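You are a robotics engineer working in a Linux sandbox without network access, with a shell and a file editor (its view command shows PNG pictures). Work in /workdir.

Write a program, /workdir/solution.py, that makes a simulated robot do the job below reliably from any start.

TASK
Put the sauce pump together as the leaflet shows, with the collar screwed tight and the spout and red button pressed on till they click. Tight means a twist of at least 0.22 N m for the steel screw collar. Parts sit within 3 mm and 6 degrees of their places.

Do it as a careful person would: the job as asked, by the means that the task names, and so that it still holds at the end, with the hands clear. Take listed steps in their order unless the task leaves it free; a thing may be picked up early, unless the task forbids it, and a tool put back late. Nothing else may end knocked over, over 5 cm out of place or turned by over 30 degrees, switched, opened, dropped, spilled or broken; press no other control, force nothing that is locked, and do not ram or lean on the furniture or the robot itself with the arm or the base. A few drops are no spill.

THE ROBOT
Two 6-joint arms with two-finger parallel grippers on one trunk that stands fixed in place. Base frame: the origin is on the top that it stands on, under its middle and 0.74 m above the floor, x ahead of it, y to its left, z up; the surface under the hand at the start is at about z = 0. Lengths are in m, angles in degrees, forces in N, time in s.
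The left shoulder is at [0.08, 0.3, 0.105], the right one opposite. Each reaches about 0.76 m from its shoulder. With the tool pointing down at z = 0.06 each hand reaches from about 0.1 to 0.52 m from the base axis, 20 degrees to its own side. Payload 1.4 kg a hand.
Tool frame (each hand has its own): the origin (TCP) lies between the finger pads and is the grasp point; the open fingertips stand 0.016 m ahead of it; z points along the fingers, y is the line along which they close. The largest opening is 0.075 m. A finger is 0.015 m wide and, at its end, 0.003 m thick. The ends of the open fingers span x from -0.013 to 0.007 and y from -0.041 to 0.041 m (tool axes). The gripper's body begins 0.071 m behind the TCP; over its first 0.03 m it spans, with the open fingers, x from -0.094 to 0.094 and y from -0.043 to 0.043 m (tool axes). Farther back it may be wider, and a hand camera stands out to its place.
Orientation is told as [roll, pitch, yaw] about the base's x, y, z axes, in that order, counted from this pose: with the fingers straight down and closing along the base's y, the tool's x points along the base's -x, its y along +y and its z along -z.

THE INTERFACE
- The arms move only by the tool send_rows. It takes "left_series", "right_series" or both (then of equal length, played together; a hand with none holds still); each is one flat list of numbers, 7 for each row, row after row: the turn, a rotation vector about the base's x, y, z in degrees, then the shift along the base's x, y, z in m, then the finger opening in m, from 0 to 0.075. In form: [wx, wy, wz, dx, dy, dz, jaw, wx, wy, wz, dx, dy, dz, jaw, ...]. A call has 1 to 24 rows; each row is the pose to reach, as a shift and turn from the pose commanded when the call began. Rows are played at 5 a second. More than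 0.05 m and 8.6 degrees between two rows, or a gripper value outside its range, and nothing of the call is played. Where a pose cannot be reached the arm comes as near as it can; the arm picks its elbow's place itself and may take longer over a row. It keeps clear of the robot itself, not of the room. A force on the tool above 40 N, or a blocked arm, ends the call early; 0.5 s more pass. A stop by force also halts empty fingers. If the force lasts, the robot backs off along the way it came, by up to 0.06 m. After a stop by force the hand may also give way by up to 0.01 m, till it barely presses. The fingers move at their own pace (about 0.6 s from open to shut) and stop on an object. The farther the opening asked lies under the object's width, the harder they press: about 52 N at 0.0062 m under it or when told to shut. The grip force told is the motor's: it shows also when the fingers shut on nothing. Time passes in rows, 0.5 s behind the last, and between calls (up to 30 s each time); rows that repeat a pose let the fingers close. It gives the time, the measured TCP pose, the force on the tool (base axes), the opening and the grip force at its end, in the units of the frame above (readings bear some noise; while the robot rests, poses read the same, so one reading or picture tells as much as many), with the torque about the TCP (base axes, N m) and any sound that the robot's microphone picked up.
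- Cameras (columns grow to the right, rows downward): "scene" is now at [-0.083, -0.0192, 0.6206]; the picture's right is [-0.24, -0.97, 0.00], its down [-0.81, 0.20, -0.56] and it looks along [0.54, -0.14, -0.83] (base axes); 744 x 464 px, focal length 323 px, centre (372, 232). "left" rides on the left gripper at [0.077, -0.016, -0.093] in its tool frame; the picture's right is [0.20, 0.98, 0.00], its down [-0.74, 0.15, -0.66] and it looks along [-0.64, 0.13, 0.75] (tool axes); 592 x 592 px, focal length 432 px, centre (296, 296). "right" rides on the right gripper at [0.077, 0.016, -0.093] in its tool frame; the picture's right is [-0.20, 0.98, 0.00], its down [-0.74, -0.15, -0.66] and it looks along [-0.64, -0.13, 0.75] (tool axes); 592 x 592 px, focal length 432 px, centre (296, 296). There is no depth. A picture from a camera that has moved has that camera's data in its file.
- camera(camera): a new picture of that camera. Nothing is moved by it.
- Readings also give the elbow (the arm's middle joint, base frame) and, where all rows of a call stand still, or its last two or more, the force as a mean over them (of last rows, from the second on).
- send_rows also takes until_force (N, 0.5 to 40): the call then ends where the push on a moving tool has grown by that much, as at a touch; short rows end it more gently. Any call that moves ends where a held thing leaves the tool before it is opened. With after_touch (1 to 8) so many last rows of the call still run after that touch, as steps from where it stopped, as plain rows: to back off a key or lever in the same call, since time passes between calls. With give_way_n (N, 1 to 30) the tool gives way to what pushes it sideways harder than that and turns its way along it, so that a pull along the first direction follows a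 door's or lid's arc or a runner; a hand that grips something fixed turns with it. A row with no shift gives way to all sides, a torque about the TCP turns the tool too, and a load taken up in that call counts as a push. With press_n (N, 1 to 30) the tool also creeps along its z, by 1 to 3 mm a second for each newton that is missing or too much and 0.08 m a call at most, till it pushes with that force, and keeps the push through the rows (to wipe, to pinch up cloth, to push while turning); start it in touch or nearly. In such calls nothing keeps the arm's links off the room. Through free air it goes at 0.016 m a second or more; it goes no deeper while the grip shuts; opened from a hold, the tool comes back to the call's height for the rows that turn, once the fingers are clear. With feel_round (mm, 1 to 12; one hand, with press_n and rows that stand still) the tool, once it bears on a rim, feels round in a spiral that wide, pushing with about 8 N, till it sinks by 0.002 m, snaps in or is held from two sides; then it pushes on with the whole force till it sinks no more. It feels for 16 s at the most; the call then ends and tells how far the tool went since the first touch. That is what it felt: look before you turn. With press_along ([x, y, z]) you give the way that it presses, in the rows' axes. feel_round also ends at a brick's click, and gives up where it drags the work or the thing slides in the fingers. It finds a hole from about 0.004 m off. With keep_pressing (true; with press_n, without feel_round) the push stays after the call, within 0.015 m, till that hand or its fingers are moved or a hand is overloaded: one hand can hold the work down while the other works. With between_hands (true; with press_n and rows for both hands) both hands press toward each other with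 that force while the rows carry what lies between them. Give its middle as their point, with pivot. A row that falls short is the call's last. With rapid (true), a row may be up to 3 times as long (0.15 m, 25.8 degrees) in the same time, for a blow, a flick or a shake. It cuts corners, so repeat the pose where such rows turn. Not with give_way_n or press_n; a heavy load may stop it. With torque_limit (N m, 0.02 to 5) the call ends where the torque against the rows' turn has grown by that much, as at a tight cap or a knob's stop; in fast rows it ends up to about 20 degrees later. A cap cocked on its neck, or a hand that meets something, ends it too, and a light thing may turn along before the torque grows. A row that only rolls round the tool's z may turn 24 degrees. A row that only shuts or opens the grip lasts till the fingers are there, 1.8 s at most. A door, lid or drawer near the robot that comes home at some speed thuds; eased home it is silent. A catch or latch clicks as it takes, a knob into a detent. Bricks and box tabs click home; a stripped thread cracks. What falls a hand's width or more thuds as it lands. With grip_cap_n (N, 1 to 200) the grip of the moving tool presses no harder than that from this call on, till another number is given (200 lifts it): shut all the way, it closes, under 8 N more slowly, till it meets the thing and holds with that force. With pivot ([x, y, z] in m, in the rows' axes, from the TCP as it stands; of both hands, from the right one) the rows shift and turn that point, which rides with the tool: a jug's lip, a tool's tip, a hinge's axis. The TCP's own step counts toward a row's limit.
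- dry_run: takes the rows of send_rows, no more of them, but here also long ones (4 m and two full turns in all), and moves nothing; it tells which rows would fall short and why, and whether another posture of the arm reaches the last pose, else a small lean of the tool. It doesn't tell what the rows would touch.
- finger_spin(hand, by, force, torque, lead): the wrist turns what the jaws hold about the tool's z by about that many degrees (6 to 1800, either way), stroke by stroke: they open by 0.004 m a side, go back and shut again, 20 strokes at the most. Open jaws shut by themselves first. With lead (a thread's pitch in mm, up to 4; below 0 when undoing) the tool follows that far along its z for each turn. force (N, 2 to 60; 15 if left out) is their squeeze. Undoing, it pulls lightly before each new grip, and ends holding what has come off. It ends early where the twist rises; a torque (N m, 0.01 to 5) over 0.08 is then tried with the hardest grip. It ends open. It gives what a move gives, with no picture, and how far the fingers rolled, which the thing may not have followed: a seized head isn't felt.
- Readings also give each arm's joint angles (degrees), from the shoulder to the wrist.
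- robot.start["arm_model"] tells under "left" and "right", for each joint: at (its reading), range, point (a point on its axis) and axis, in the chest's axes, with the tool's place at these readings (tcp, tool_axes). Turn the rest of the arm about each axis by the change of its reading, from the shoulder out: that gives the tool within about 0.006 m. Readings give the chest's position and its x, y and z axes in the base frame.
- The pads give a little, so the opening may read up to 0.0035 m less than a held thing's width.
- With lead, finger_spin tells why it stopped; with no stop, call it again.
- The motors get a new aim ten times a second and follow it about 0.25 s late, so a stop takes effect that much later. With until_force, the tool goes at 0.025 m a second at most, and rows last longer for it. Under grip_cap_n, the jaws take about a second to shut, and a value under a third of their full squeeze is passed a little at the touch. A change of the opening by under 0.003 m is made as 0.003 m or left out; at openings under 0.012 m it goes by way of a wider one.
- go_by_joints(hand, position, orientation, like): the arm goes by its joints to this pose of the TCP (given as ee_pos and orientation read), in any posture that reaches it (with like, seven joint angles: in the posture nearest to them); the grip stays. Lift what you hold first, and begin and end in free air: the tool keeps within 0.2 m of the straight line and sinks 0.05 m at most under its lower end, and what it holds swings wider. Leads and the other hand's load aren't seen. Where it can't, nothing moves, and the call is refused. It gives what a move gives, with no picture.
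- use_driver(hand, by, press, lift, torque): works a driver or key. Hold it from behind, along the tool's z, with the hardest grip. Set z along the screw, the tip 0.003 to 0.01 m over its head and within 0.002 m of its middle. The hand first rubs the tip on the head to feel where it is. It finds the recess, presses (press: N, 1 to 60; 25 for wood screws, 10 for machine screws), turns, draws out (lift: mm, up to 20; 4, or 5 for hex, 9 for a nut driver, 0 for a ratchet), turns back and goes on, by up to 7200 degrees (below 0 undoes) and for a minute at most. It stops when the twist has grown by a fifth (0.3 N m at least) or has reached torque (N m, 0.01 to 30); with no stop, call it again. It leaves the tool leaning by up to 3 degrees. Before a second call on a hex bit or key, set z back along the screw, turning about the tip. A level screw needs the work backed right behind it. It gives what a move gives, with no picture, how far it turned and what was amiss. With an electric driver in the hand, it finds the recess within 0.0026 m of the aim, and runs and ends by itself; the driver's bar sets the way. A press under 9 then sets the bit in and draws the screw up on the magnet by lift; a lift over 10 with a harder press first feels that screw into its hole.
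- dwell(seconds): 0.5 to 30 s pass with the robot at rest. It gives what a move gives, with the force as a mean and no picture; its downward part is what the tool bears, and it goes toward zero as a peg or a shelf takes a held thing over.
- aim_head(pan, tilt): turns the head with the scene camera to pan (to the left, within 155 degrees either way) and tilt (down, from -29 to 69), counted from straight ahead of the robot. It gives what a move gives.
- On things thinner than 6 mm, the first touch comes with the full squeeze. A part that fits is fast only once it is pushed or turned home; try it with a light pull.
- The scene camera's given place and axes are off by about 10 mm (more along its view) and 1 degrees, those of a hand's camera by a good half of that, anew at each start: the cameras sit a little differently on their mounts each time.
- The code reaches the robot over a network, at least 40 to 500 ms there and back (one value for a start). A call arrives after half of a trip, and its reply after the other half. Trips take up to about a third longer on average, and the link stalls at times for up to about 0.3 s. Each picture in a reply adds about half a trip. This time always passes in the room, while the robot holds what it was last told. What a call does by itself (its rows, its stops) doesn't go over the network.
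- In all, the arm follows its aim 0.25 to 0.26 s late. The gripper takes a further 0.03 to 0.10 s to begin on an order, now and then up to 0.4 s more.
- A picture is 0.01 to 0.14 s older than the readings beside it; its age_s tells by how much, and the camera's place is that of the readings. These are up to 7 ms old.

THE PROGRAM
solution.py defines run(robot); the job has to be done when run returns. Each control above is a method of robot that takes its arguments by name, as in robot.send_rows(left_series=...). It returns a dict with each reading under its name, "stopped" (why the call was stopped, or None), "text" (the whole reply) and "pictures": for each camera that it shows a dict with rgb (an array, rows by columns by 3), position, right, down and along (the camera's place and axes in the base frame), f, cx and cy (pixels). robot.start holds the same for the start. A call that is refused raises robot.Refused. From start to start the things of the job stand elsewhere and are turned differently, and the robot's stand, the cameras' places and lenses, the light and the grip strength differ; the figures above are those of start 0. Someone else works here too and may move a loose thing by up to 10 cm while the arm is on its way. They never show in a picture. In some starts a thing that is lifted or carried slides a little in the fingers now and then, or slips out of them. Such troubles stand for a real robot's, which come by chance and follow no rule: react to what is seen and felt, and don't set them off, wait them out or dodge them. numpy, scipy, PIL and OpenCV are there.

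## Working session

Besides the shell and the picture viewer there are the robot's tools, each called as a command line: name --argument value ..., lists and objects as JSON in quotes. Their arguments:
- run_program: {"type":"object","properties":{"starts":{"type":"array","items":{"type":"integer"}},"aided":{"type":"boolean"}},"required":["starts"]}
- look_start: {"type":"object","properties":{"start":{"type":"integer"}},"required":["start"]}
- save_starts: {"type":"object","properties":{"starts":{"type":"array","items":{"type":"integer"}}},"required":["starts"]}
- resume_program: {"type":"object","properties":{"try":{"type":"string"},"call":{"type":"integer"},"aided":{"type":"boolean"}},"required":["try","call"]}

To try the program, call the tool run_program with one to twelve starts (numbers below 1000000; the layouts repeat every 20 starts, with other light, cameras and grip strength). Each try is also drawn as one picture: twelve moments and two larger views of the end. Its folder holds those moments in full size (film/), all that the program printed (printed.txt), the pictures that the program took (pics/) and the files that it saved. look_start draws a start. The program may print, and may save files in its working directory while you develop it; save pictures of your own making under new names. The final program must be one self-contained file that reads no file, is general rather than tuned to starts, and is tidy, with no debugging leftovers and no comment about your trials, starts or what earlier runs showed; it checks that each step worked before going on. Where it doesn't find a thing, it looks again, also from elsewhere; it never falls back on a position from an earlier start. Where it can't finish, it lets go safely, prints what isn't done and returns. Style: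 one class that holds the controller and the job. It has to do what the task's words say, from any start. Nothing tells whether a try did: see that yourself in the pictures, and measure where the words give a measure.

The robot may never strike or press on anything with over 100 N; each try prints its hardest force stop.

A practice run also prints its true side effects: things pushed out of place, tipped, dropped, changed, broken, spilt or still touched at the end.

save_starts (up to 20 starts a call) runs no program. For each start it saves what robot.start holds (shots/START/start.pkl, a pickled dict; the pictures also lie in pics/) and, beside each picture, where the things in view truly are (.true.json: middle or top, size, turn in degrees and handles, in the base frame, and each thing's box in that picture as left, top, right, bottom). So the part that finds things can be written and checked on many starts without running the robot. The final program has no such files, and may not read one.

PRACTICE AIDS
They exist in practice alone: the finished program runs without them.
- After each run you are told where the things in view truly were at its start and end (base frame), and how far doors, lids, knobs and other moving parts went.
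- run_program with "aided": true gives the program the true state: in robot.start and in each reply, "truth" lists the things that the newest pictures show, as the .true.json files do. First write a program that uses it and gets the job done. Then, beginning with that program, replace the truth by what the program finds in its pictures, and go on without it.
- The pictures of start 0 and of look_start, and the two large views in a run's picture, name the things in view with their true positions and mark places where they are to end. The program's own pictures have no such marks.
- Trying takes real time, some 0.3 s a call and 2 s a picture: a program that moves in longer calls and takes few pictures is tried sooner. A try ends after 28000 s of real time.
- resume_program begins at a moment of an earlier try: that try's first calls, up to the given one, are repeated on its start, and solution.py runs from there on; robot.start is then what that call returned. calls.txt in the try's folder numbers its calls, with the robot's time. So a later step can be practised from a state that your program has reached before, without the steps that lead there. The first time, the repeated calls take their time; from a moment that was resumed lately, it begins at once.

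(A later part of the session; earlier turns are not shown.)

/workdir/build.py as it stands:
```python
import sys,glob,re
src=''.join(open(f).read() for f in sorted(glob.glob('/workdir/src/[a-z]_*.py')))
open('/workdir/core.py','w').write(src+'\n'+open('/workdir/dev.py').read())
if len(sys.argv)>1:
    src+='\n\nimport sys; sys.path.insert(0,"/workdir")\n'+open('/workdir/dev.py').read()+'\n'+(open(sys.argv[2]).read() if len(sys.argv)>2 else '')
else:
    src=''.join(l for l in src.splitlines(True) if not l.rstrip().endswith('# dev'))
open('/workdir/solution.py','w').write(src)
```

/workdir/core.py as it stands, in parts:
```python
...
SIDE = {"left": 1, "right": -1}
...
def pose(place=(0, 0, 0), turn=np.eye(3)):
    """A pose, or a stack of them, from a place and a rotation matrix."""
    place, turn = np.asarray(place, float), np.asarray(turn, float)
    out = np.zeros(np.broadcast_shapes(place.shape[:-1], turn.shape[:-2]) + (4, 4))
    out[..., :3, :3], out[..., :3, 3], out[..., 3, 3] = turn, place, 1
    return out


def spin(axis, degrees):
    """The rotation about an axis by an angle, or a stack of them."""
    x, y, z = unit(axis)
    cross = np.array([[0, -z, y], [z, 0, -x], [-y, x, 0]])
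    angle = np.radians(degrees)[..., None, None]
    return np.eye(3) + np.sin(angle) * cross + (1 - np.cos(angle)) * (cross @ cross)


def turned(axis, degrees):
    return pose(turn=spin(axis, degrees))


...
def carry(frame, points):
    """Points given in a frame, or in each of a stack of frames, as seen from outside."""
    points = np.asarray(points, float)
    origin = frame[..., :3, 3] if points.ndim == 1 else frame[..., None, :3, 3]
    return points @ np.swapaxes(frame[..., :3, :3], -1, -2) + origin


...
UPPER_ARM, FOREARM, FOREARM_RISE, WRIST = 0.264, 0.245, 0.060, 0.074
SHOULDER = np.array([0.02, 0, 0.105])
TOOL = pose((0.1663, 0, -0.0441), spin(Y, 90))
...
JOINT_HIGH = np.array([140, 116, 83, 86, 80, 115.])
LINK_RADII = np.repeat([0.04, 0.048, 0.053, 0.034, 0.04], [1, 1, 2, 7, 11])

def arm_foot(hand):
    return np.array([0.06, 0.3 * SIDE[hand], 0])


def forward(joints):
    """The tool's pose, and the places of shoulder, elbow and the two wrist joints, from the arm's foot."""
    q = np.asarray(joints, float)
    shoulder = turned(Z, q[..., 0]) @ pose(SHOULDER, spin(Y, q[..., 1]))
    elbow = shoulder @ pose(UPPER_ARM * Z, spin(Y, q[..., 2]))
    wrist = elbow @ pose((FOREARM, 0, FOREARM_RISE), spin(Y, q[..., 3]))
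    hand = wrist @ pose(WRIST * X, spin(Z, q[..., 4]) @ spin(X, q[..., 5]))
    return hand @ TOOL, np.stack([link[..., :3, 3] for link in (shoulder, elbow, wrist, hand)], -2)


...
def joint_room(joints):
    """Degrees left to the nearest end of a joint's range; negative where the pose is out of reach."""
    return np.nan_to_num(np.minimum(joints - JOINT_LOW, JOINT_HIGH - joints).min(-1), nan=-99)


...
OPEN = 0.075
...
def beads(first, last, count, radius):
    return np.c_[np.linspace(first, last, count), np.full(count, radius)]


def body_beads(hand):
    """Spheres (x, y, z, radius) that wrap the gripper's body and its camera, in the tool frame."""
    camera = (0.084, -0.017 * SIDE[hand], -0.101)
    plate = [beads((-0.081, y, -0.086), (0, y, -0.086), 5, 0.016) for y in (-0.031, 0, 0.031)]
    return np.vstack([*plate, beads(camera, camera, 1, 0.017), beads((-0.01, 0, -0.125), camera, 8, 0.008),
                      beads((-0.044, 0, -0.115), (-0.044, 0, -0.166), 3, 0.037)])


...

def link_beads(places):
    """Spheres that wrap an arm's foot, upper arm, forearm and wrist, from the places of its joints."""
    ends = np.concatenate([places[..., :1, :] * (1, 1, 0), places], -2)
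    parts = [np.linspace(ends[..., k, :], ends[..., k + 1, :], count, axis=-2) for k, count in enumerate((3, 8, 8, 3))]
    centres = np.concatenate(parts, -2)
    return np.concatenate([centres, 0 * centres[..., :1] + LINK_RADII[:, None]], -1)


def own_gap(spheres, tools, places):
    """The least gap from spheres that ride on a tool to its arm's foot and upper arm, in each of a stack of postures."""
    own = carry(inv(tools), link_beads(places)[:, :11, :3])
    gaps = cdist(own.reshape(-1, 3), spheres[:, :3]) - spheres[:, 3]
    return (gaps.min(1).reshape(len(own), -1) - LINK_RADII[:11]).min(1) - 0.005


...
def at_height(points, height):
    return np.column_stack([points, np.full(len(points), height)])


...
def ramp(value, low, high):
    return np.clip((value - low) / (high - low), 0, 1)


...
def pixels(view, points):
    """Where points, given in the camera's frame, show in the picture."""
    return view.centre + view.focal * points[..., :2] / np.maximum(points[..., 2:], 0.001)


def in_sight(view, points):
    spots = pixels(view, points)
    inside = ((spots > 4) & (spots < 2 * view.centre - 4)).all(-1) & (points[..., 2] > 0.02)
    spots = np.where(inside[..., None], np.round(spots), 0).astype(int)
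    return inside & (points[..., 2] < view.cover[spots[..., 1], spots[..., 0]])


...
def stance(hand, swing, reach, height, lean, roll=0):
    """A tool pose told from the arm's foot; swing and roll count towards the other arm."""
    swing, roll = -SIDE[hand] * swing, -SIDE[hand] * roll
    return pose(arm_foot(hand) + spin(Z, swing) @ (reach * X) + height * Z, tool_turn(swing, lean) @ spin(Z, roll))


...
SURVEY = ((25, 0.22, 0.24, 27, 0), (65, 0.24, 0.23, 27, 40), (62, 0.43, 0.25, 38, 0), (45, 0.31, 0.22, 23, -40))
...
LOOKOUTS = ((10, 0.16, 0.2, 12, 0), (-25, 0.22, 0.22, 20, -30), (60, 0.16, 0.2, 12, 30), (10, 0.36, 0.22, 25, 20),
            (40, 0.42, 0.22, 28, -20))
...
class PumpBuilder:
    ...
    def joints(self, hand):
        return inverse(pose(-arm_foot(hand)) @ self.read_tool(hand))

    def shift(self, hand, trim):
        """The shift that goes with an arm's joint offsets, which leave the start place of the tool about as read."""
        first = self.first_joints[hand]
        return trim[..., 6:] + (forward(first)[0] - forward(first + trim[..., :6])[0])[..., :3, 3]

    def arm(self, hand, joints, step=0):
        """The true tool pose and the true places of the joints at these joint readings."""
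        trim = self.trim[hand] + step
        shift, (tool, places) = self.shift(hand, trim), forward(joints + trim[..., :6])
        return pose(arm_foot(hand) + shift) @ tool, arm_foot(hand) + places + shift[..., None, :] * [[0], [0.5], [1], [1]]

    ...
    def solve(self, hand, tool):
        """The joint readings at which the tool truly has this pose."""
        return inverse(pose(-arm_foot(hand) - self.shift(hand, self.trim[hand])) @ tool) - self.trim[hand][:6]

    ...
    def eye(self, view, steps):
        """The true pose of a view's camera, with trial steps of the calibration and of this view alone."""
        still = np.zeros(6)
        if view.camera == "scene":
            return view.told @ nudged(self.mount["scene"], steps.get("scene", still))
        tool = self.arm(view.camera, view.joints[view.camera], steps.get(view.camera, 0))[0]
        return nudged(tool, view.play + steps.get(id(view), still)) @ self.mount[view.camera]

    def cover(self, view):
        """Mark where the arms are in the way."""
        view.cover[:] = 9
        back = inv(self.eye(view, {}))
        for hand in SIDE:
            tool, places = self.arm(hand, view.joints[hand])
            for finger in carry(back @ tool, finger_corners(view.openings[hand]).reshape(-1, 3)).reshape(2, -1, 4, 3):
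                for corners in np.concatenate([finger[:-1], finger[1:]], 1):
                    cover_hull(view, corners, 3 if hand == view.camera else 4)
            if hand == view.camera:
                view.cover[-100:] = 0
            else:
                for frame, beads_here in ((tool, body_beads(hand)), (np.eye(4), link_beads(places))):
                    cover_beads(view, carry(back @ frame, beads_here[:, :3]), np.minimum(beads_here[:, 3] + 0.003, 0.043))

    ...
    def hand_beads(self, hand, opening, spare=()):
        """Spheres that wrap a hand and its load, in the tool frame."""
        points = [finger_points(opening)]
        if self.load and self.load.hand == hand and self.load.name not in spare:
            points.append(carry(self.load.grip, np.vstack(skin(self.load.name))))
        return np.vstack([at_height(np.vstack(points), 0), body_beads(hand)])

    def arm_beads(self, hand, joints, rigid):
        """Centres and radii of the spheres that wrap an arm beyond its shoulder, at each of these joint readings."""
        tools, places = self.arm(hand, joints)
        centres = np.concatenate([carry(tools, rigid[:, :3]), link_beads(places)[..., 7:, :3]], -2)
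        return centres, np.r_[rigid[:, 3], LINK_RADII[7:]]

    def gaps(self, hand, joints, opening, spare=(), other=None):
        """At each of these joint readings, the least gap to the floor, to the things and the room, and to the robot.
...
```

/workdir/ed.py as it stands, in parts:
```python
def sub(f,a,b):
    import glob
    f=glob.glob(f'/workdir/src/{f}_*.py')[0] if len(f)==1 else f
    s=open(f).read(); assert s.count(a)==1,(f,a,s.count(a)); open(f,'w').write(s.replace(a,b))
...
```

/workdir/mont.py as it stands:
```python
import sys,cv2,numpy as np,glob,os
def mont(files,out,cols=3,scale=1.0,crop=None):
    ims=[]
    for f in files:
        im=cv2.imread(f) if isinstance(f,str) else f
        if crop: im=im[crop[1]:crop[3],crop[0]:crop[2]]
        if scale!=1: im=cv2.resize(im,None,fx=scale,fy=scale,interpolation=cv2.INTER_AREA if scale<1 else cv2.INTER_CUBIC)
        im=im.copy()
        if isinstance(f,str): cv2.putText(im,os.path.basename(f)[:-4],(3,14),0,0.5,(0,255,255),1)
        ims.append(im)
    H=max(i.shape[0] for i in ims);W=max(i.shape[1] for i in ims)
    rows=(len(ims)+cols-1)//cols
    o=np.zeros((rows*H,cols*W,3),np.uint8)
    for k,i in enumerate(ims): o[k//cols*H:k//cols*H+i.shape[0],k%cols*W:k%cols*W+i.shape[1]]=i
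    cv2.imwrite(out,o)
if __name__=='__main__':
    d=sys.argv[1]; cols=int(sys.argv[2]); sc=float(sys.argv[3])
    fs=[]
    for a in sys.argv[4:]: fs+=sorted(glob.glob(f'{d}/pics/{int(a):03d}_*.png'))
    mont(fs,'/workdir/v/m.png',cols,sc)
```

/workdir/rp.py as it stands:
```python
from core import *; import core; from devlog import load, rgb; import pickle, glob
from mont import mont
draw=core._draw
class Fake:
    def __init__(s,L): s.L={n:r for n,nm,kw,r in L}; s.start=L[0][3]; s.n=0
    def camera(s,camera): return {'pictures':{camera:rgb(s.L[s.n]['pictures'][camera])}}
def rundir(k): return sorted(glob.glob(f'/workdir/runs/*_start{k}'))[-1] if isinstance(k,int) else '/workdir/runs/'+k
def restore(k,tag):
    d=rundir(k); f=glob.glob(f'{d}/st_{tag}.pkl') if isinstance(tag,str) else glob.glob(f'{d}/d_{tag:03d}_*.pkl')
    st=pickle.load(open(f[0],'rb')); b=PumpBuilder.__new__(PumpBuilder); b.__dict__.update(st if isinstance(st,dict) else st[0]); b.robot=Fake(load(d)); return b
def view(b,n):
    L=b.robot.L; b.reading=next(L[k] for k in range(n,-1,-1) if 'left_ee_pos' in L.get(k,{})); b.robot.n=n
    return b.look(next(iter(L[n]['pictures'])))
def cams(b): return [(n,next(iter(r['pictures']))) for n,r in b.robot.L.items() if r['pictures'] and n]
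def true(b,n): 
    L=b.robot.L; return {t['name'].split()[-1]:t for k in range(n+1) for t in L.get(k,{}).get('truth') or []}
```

View /workdir/v/m.png

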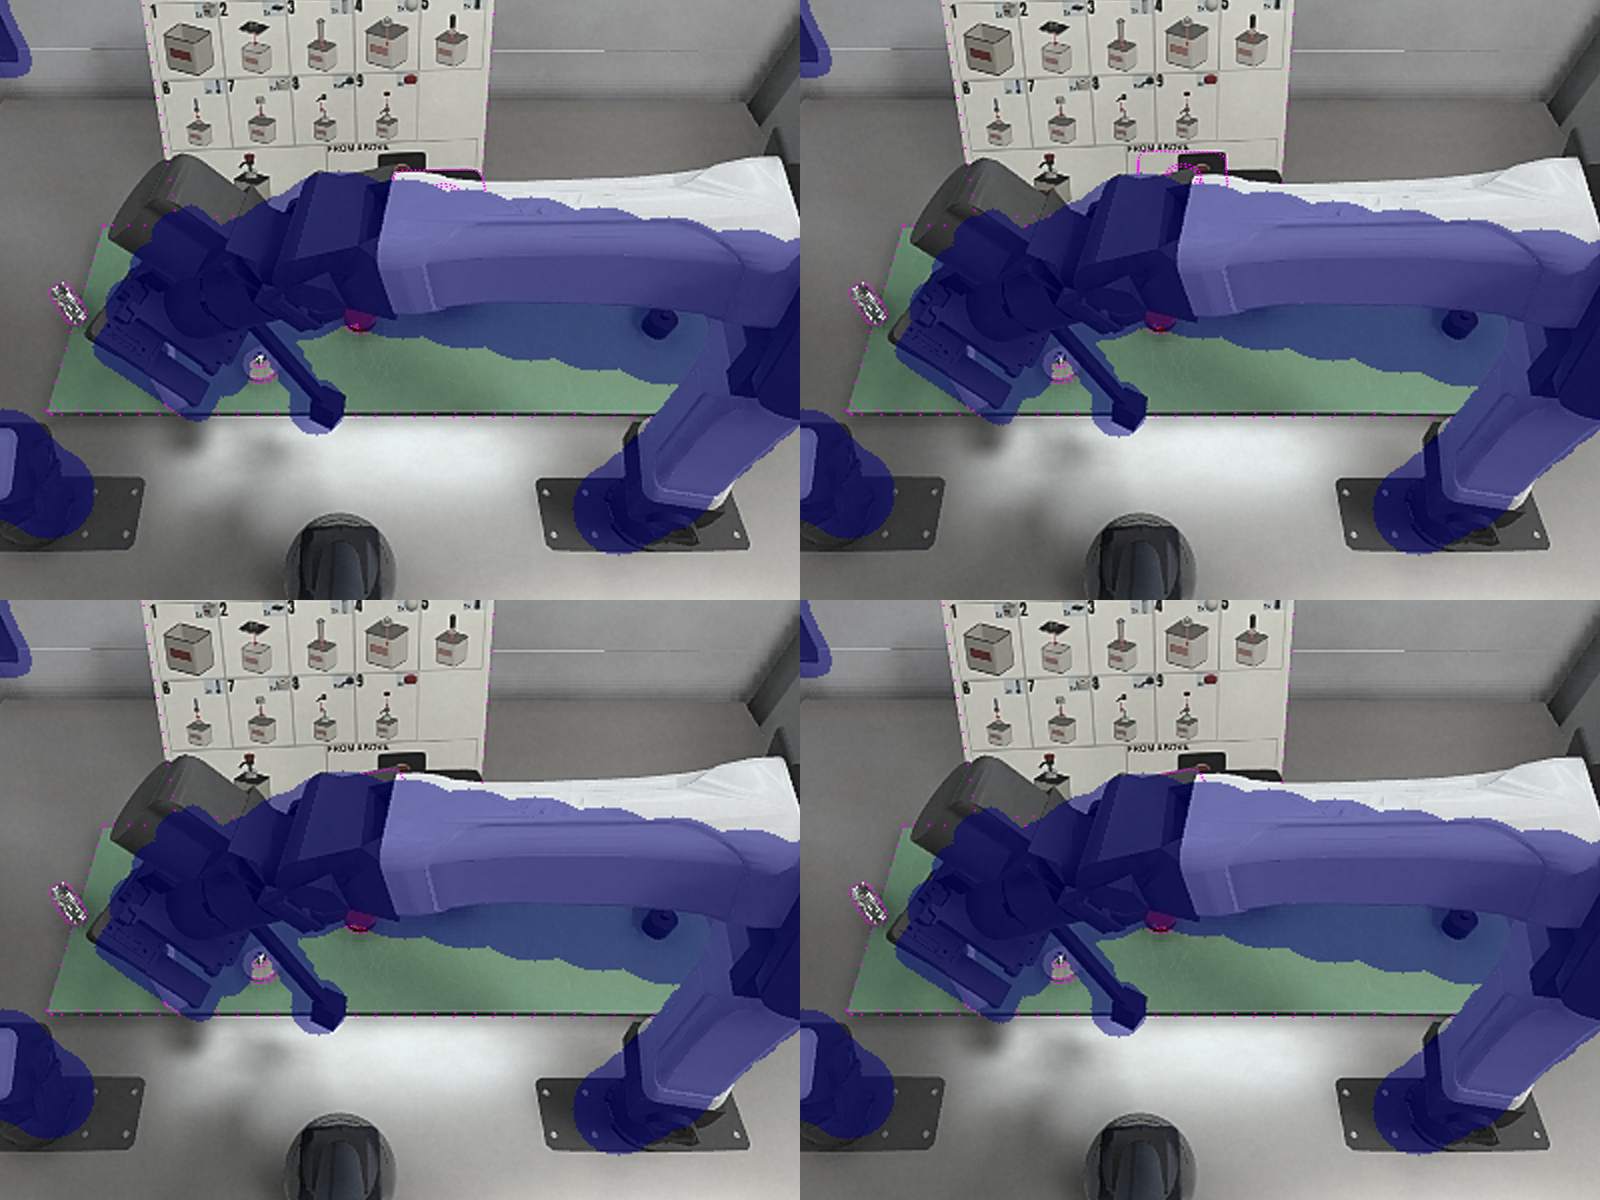

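```bash
cd /workdir && export OMP_NUM_THREADS=1 OPENBLAS_NUM_THREADS=1 && cat > t_arm.py <<'E'
from rp import *
def frames(q):
    shoulder = turned(Z, q[0]) @ pose(SHOULDER, spin(Y, q[1]))
    elbow = shoulder @ pose(UPPER_ARM * Z, spin(Y, q[2]))
    wrist = elbow @ pose((FOREARM, 0, FOREARM_RISE), spin(Y, q[3]))
    return shoulder,elbow,wrist
ims=[]
for run,tag,ns in (('034_start8','lid',(134,542)),('034_start19','lid',(81,)),('034_start6','lid',(50,392,145))):
    b=restore(run,tag); sc=[n for n,c in cams(b) if c=='scene']
    for n in ns:
        n=min(sc,key=lambda k:abs(k-n)); v=view(b,n); im=cv2.resize(v.rgb[:,:,::-1].astype(np.uint8),None,fx=2,fy=2); back=inv(b.eye(v,{}))
        im=(255*(im/255.)**.6).astype(np.uint8)
        for hand in SIDE:
            s,e,w=[pose(arm_foot(hand)+b.shift(hand,b.trim[hand])*k)@f for f,k in zip(frames(v.joints[hand]+b.trim[hand][:6]),(0,.5,1))]
            for F,B,col in ((s,beads((0,0,0),(0,0,.264),2,.04),(0,255,255)),(e,beads((0.03,0,0.055),(.245,0,.06),4,.036),(0,0,255)),(w,beads((.074,0,0),(.074,0,.05),2,.04),(255,0,0)),(b.arm(hand,v.joints[hand])[0],body_beads(hand)[-3:],(0,200,0))):
                c=carry(back@F,B[:,:3])
                for p,z,r in zip(pixels(v,c),c[:,2],B[:,3]): cv2.circle(im,(2*p).round().astype(int),int(2*v.focal*r/z),col,1,cv2.LINE_AA)
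        ims.append(im)
mont(ims,'v/m.png',2,0.62)
E
python3 t_arm.py
```

```text
(no output)
```

View /workdir/v/m.png

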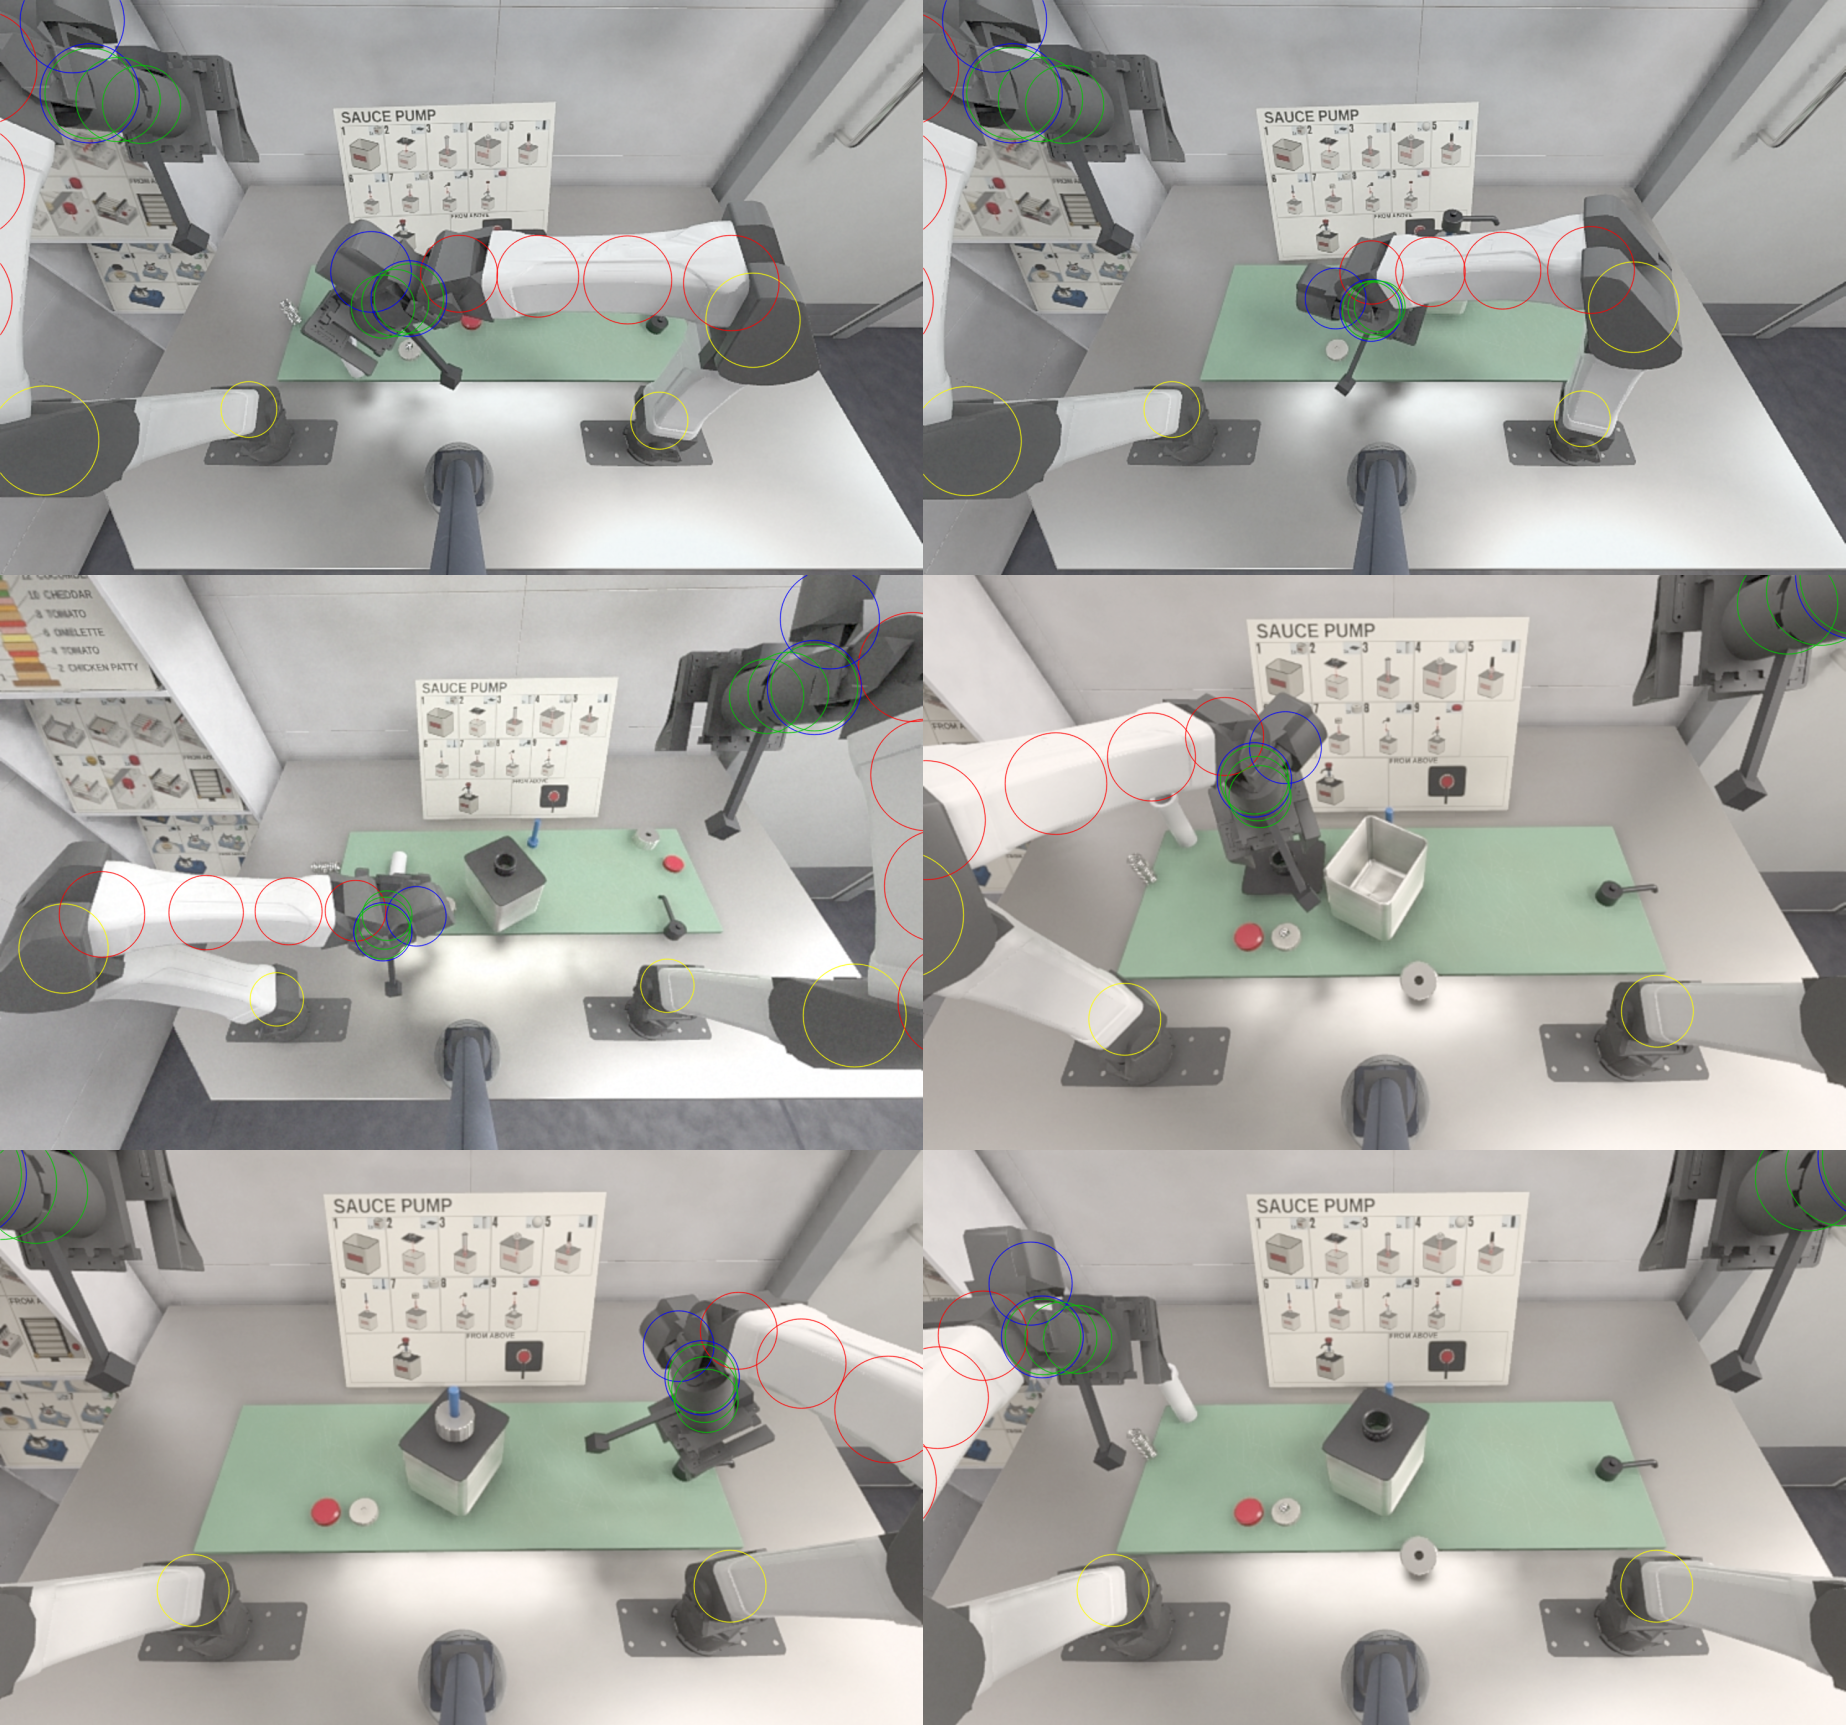

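```bash
cd /workdir && export OMP_NUM_THREADS=1 OPENBLAS_NUM_THREADS=1 && cat ed.py && cp -r src src_034 && python3 - <<'E'
from ed import *
sub('a','LINK_RADII = np.repeat([0.04, 0.048, 0.053, 0.034, 0.04], [1, 1, 2, 7, 11])','LINK_RADII = np.repeat([0.04, 0.048, 0.053, 0.034, 0.05, 0.04], [1, 1, 2, 6, 1, 11])')
sub('a','''    """The tool's pose, and the places of shoulder, elbow and the two wrist joints, from the arm's foot."""''','''    """The tool's pose, and the two ends of the post, upper arm, forearm and wrist motor, from the arm's foot."""''')
sub('a','''    return hand @ TOOL, np.stack([link[..., :3, 3] for link in (shoulder, elbow, wrist, hand)], -2)''',
'''    ends = [carry(shoulder, 0 * Z) * (1, 1, 0), carry(shoulder, 0 * Z), carry(shoulder, 0 * Z), carry(elbow, 0 * Z),
            carry(elbow, FOREARM_RISE * Z), carry(wrist, 0 * Z), carry(wrist, WRIST * X), carry(wrist, WRIST * X + 0.065 * Z)]
    return hand @ TOOL, np.stack(ends, -2)''')
sub('a','''    """Spheres that wrap an arm's foot, upper arm, forearm and wrist, from the places of its joints."""
    ends = np.concatenate([places[..., :1, :] * (1, 1, 0), places], -2)
    parts = [np.linspace(ends[..., k, :], ends[..., k + 1, :], count, axis=-2) for k, count in enumerate((3, 8, 8, 3))]''',
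'''    """Spheres that wrap an arm's post, upper arm, forearm and wrist motor, from their ends."""
    parts = [np.linspace(ends[..., 2 * k, :], ends[..., 2 * k + 1, :], count, axis=-2) for k, count in enumerate((3, 8, 8, 3))]''')
sub('a','def link_beads(places):','def link_beads(ends):')
sub('a','def own_gap(spheres, tools, places):','def own_gap(spheres, tools, ends):')
sub('a','link_beads(places)[:, :11, :3]','link_beads(ends)[:, :11, :3]')
sub('a','''arm's foot and upper arm, in each''','''arm's post and upper arm, in each''')
sub('c','''        """The true tool pose and the true places of the joints at these joint readings."""
        trim = self.trim[hand] + step
        shift, (tool, places) = self.shift(hand, trim), forward(joints + trim[..., :6])
        return pose(arm_foot(hand) + shift) @ tool, arm_foot(hand) + places + shift[..., None, :] * [[0], [0.5], [1], [1]]''',
'''        """The true tool pose and the true ends of the links at these joint readings."""
        trim = self.trim[hand] + step
        shift, (tool, ends) = self.shift(hand, trim), forward(joints + trim[..., :6])
        shares = np.array([0, 0, 0, 0.5, 0.5, 1, 1, 1])[:, None]
        return pose(arm_foot(hand) + shift) @ tool, arm_foot(hand) + ends + shift[..., None, :] * shares''')
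sub('d','tool, places = self.arm(hand, view.joints[hand])','tool, ends = self.arm(hand, view.joints[hand])')
sub('d','link_beads(places))):','link_beads(ends))):')
sub('d','np.minimum(beads_here[:, 3] + 0.003, 0.043)','np.minimum(beads_here[:, 3] + 0.003, 0.045)')
sub('e','''        tools, places = self.arm(hand, joints)
        centres = np.concatenate([carry(tools, rigid[:, :3]), link_beads(places)[..., 7:, :3]], -2)''','''        tools, ends = self.arm(hand, joints)
        centres = np.concatenate([carry(tools, rigid[:, :3]), link_beads(ends)[..., 7:, :3]], -2)''')
sub('e','''        return np.vstack([at_height(np.vstack(points), 0), body_beads(hand)])''','''        heels = [beads((-0.048, y, -0.042), (-0.078, y, -0.064), 3, 0.013) for y in np.array([1, -1]) * (opening / 2 + 0.01)]
        return np.vstack([at_height(np.vstack(points), 0), body_beads(hand), *heels])''')
E
grep -n "forward(" src/*.py | grep -v "\[0\]"; python3 build.py; cat t_plan.py
```

```text
def sub(f,a,b):
    import glob
    f=glob.glob(f'/workdir/src/{f}_*.py')[0] if len(f)==1 else f
    s=open(f).read(); assert s.count(a)==1,(f,a,s.count(a)); open(f,'w').write(s.replace(a,b))
def meth(f,name,new):
    """replace a method or function"""
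    import glob,re
    f=glob.glob(f'/workdir/src/{f}_*.py')[0] if len(f)==1 else f
    s=open(f).read(); m=re.search(r'^( *)def '+name+r'\(',s,re.M); ind=m.group(1)
    e=re.search(r'\n\n+(?='+(ind+r'\S|\S' if ind else r'\S')+')',s[m.start():]); end=m.start()+e.start() if e else len(s.rstrip('\n'))
    open(f,'w').write(s[:m.start()]+new.strip('\n')+s[end:] if new else s[:m.start()]+s[end:].lstrip('\n'))
src/a_geom.py:109:def forward(joints):
src/c_motion.py:81:        shift, (tool, ends) = self.shift(hand, trim), forward(joints + trim[..., :6])
src/e_plan.py:38:        own = [own_gap(rigid[thinned(rigid[:, 3])], *posture) for posture in (forward(joints), self.arm(hand, joints))]
from t_find import *
def two(i):
    b,V,th=setup(i); b.things=pickle.load(open(f'v/things{i}.pkl','rb')); t=time.time(); b.calibrated=dict(b.trim)
    if 'rest' in b.things: b.things['ball']=pose(Z*.010)@b.things['rest']
    o=f"{i}"
    for n in PARTS:
        j=b.things['jar']
        if n=='jar' and slant(j)<2 and board_edge(b.things['board'],j[:3,3])[0]>0.032 and norm(j[:2,3]-WORK_PLACE)<0.16: b.built=['jar']; continue
        if n in b.things:
            for k in range(3):
                try: p=b.plan(n)
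                except RuntimeError as e: o+=f' {n} NONE'; break
                o+=f" {n[:3] if not k else '>'} {p.hand[0]}{p.merit*100:.0f}/{180-slant(p.hold):.0f}"
                if p.stopover is None: break
                b.things[n]=p.stopover; o+=f"{(p.stopover[:2,3]*100).astype(int)}{'L' if slant(p.stopover)>1 else ''}"
                if n=='jar': break
        b.things[n]=b.things['jar']@pose(Z*PARTS[n].seat); b.built.append(n)
    return o+f' {time.time()-t:.0f}s'
if __name__=='__main__':
  with Pool(2) as p:
    for s in p.imap(two,list(map(int,sys.argv[1:])) or range(20)): print(s,flush=True)
```

```bash
cd /workdir && export OMP_NUM_THREADS=1 OPENBLAS_NUM_THREADS=1 && cat > t_look.py <<'E'
from rp import *
b=restore('034_start7','survey'); v=view(b,6); b.trim={h:np.zeros(9) for h in SIDE}
b.things={'board':b.things['board']}
xs,ys=np.arange(0.08,0.53,0.02),np.arange(-0.66,0.661,0.02)
P=np.array(list(product(xs,ys,[0.015]))); W=np.ones(len(P))
for h in SIDE: W[norm((P-arm_foot(h))[:,:2],axis=1)<0.07]=0
for h in SIDE: W[(norm((P-arm_foot(h))[:,:2],axis=1)<0.14)]*=6
W[(np.abs(P[:,1])>0.56)|(P[:,0]>0.46)]*=0.4
def cov(n):
    T=stance('left',*n); eye=T@b.mount['left']; p=carry(inv(eye),P); ok=in_sight(v,p); s=pixels(v,p)
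    ok&=((s>25)&(s<567)).all(1)
    d=norm(p,axis=1); ok=ok&((eye[2,3]-0.015)/d>0.45)
    for h in SIDE:   # posts hide
        a=eye[:2,3]; u=P[:,:2]-a; t=np.clip(((arm_foot(h)[:2]-a)@u.T)/(u*u).sum(1),0,1); ok&=norm(a+t[:,None]*u-arm_foot(h)[:2],axis=1)>0.05
    c=(ok*ramp(d,0.62,0.35)).reshape(len(xs),-1); return c.ravel(),c[:,::-1].ravel()
C=list(product(range(-90,91,10),(0.14,0.18,0.22,0.28,0.34,0.4),(0.2,0.23,0.26),(10,15,20,30),range(-100,101,20)))
T=np.array([stance('left',*n) for n in C]); J=b.solve('left',T); ok=joint_room(J)>4
idx=np.flatnonzero(ok); good=[]
for k in np.array_split(idx,40):
    G=b.gaps('left',J[k],OPEN); good+=list(k[(G[0]>0.14)&(G[1]>0.05)&(G[2]>0.025)])
print(len(C),len(idx),len(good))
CV=np.array([cov(C[k]) for k in good],np.float32); w=W.copy(); tot=0*w
def show(t):
    for r in t.reshape(len(xs),-1)[::-1]: print(''.join(' .:123456789'[min(int(x*3),3) if x<1 else min(2+int(x),11)] for x in r[::-1]))
if len(sys.argv)>1:
    show(sum(sum(cov(n)) for n in LOOKOUTS)); print(); show(sum(sum(cov(n)) for n in SURVEY))
for i in range(8):
    g=((1-(1-.8*CV[:,0])*(1-.8*CV[:,1]))@w); k=g.argmax(); w=w*(1-.8*CV[k,0])*(1-.8*CV[k,1]); tot+=CV[k].sum(0); print(C[good[k]],round(g[k]/W.sum(),3),J[good[k]])
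    if i in(5,7): show(tot)
E
sed -i '1a import sys' t_look.py; python3 t_look.py old
```

```text
15048 5377 2947
  ...::::.11111221222222221211122222111212222222212211111.::::...  
.....::::1.111221122222222:1111233321111:222222221122111.1::::.....
......:1111:1122123332221111111123211111111222333212211:1111:......
......111111:11222333221111112222322221111112233322211:111111......
.....::111111::2223322211:1122222:2222211:1122233222::111111::.....
....:::111111::1232222111:1222221:1222221:1112222321::111111:::....
...:::::11111112222223211:222221111122222:11232222221111111:::::...
..:::::::1111112222333211122222111112222211123332222111111:::::::..
 ::::::::1111111112332211222221111111222221122332111111111:::::::: 
 ::::::::1111111122221221222212111112122221221222211111111:::::::: 
  ::::::1111111222222222212211:11111:1122122222222221111111::::::  
   ::::11111122222221222222211::111::11222222212222222111111::::   
    ::1    :11111111112222222:::111:::22222221111111111:    1::    
            1111111222222222211::1::1122222222221111111            
            111111122222222211111 111112222222221111111            
             11111122222221111111111111112222222111111             
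                    111111111111111111111111111                    
                    111111111111111111111111111                    
                    111111111111111111111111111                    
                       111111111121111111111                       
                           1111112111111                           
                              1112111                              
                                1 1                                

               ::::::1111121122222222211211111::::::               
               ::::11111222212222222221222211111::::               
               ::111111222222223333322222222111111::               
               :11111111222332333333323322211111111:               
               .11111112233323333333332333221111111.               
               .11111122233222344444322233222111111.               
              ..11111122332233444444433223322111111..              
              ...111222232223344444443322232222111...              
             ....112222212223344444443322212222211....             
             ....:1111212233333455543333322121111:....             
            .....:1111::1223333555553333221::1111:.....            
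            ....::111::112222223454322222211::111::....            
            ....:::1.....11222233333222211.....1:::....            
            ....::: .....12222233333222221..... :::....            
            ...::: ...11112222223332222221111... :::...            
           ......  ..:11112222223432222221111:..  ......           
           .....   :::11112222224442222221111:::   .....           
           ....    :::11111111124442111111111:::    ....           
                    ::11111::         ::11111::                    
                    ..                       ..                    
                                                                   
                                                                   
                                                                   
(70, 0.4, 0.2, 20, 0) 0.373 [-70.   23.5 -31.5  78.   -0.    0. ]
(-10, 0.22, 0.2, 15, 100) 0.226 [ 24.4 -22.8  17.6  80.6  -3.7 -86.1]
(70, 0.18, 0.2, 30, 100) 0.135 [-44.3 -43.4  31.6  74.4 -12.5 -77.4]
(-30, 0.18, 0.2, 20, 80) 0.086 [ 48.4 -31.7  22.3  80.3  -6.2 -62.6]
(10, 0.22, 0.2, 15, 100) 0.05 [  4.4 -22.8  17.6  80.6  -3.7 -86.1]
(60, 0.28, 0.2, 15, -20) 0.036 [-63.1  -0.6  -2.6  78.3   0.8  17. ]
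      .......::::::1....::...... . ......::....1::::::.......      
        ....1:::::111.::::1...:::.:::...1::::.111:::::1....        
      :::1111::::1111:::::11:::::.:::::11:::::1111::::1111:::      
...11111::1111::11111.::1111::::121::::1111::.11111::1111::11111...
::1111111:::111111111:1111111:1122211:1111111:111111111:::1111111::
:111111111::1121111222111111211222221121111112221111211::111111111:
:111112111::1112111222111222222222222222221112221112111::111211111:
:::1122222211222222222111222232233322322221112222222221122222211:::
::111111122222223222221222222432333234222222122222322222221111111::
::111111122222223322223222234443333344432222322223322222221111111::
 :111222222232222332233222333444333444333222332233222232222222111: 
 ::1122222233322223223322333344433344433332233223222233322222211:: 
::112222222333222233333222333443333344333222333332222333222222211::
1111222222233332223343332223333333333333222333433222333322222221111
1111222222223333223333332222333333333332222333333223333222222221111
1111222222222223223332332222222333332222222332333223222222222221111
1111122222222222322232222222122334332212222222322232222222222211111
1111122222222122332211212222122344432212222121122332212222222211111
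1111122111211123323221222221122244422211222221223233211121112211111
:11111111111113322221122221112223432221112222112222331111111111111:
:11111111 11123321::222222111222222222111222222::12332111 11111111:
:111111   111221    112221111121121121111122211    122111   111111:
::1111    :1121:     1112111111112111111112111     :1211:    1111::
(-30, 0.18, 0.2, 20, 60) 0.026 [ 44.9 -29.1  20.   79.7  -5.  -46. ]
(20, 0.28, 0.2, 15, 20) 0.02 [-16.9  -0.6  -2.6  78.3  -0.8 -17. ]
  ... ...:11111::11111111111.111111111.11111111111::11111:... ...  
 .........112111:111211111211111212111112111112111:111211......... 
......1112222111122221111122111112111112211111222211112222111......
:::1112211222211222221112222111113111112222111222221122221122111:::
1111122221112222222221222222211234321122222221222222222111222211111
1111122222111232222333222222322332332232222223332222321112222211111
:12222222211112322233322233333333233333333222333222321111222222221:
:::1222333322223333333222333343343433433332223333333222233332221:::
::111222233332234333332333333542333245333333233333432233332222111::
1111222223333222443333433333444333334443333343333442223333222221111
:11123333333432224433442223334443334443332224433442223433333332111:
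:11123333334442222422332233334443334443333223322422224443333332111:
1122233333344422223333322233344333334433322233333222244433333322211
1222233333344442223343332223333333333333222333433222444433333322221
1222233333334443223333332222333333333332222333333223444333333322221
1222233333333333223332332222222333332222222332333223333333333322221
1222233333333332322232222222122334332212222222322232333333333322221
1222223333333233332211212222122344432212222121122333323333333222221
1222223222322234323221222221122244422211222221223234322232223222221
1122111122222243222211222211122234322211122221122223422222211112211
111111122122233321::222222111222222222111222222::123332221221111111
:111112::1221221    112221111121121121111122211    1221221::211111:
::1112::::11121:     1112111111112111111112111     :12111::::2111::
```

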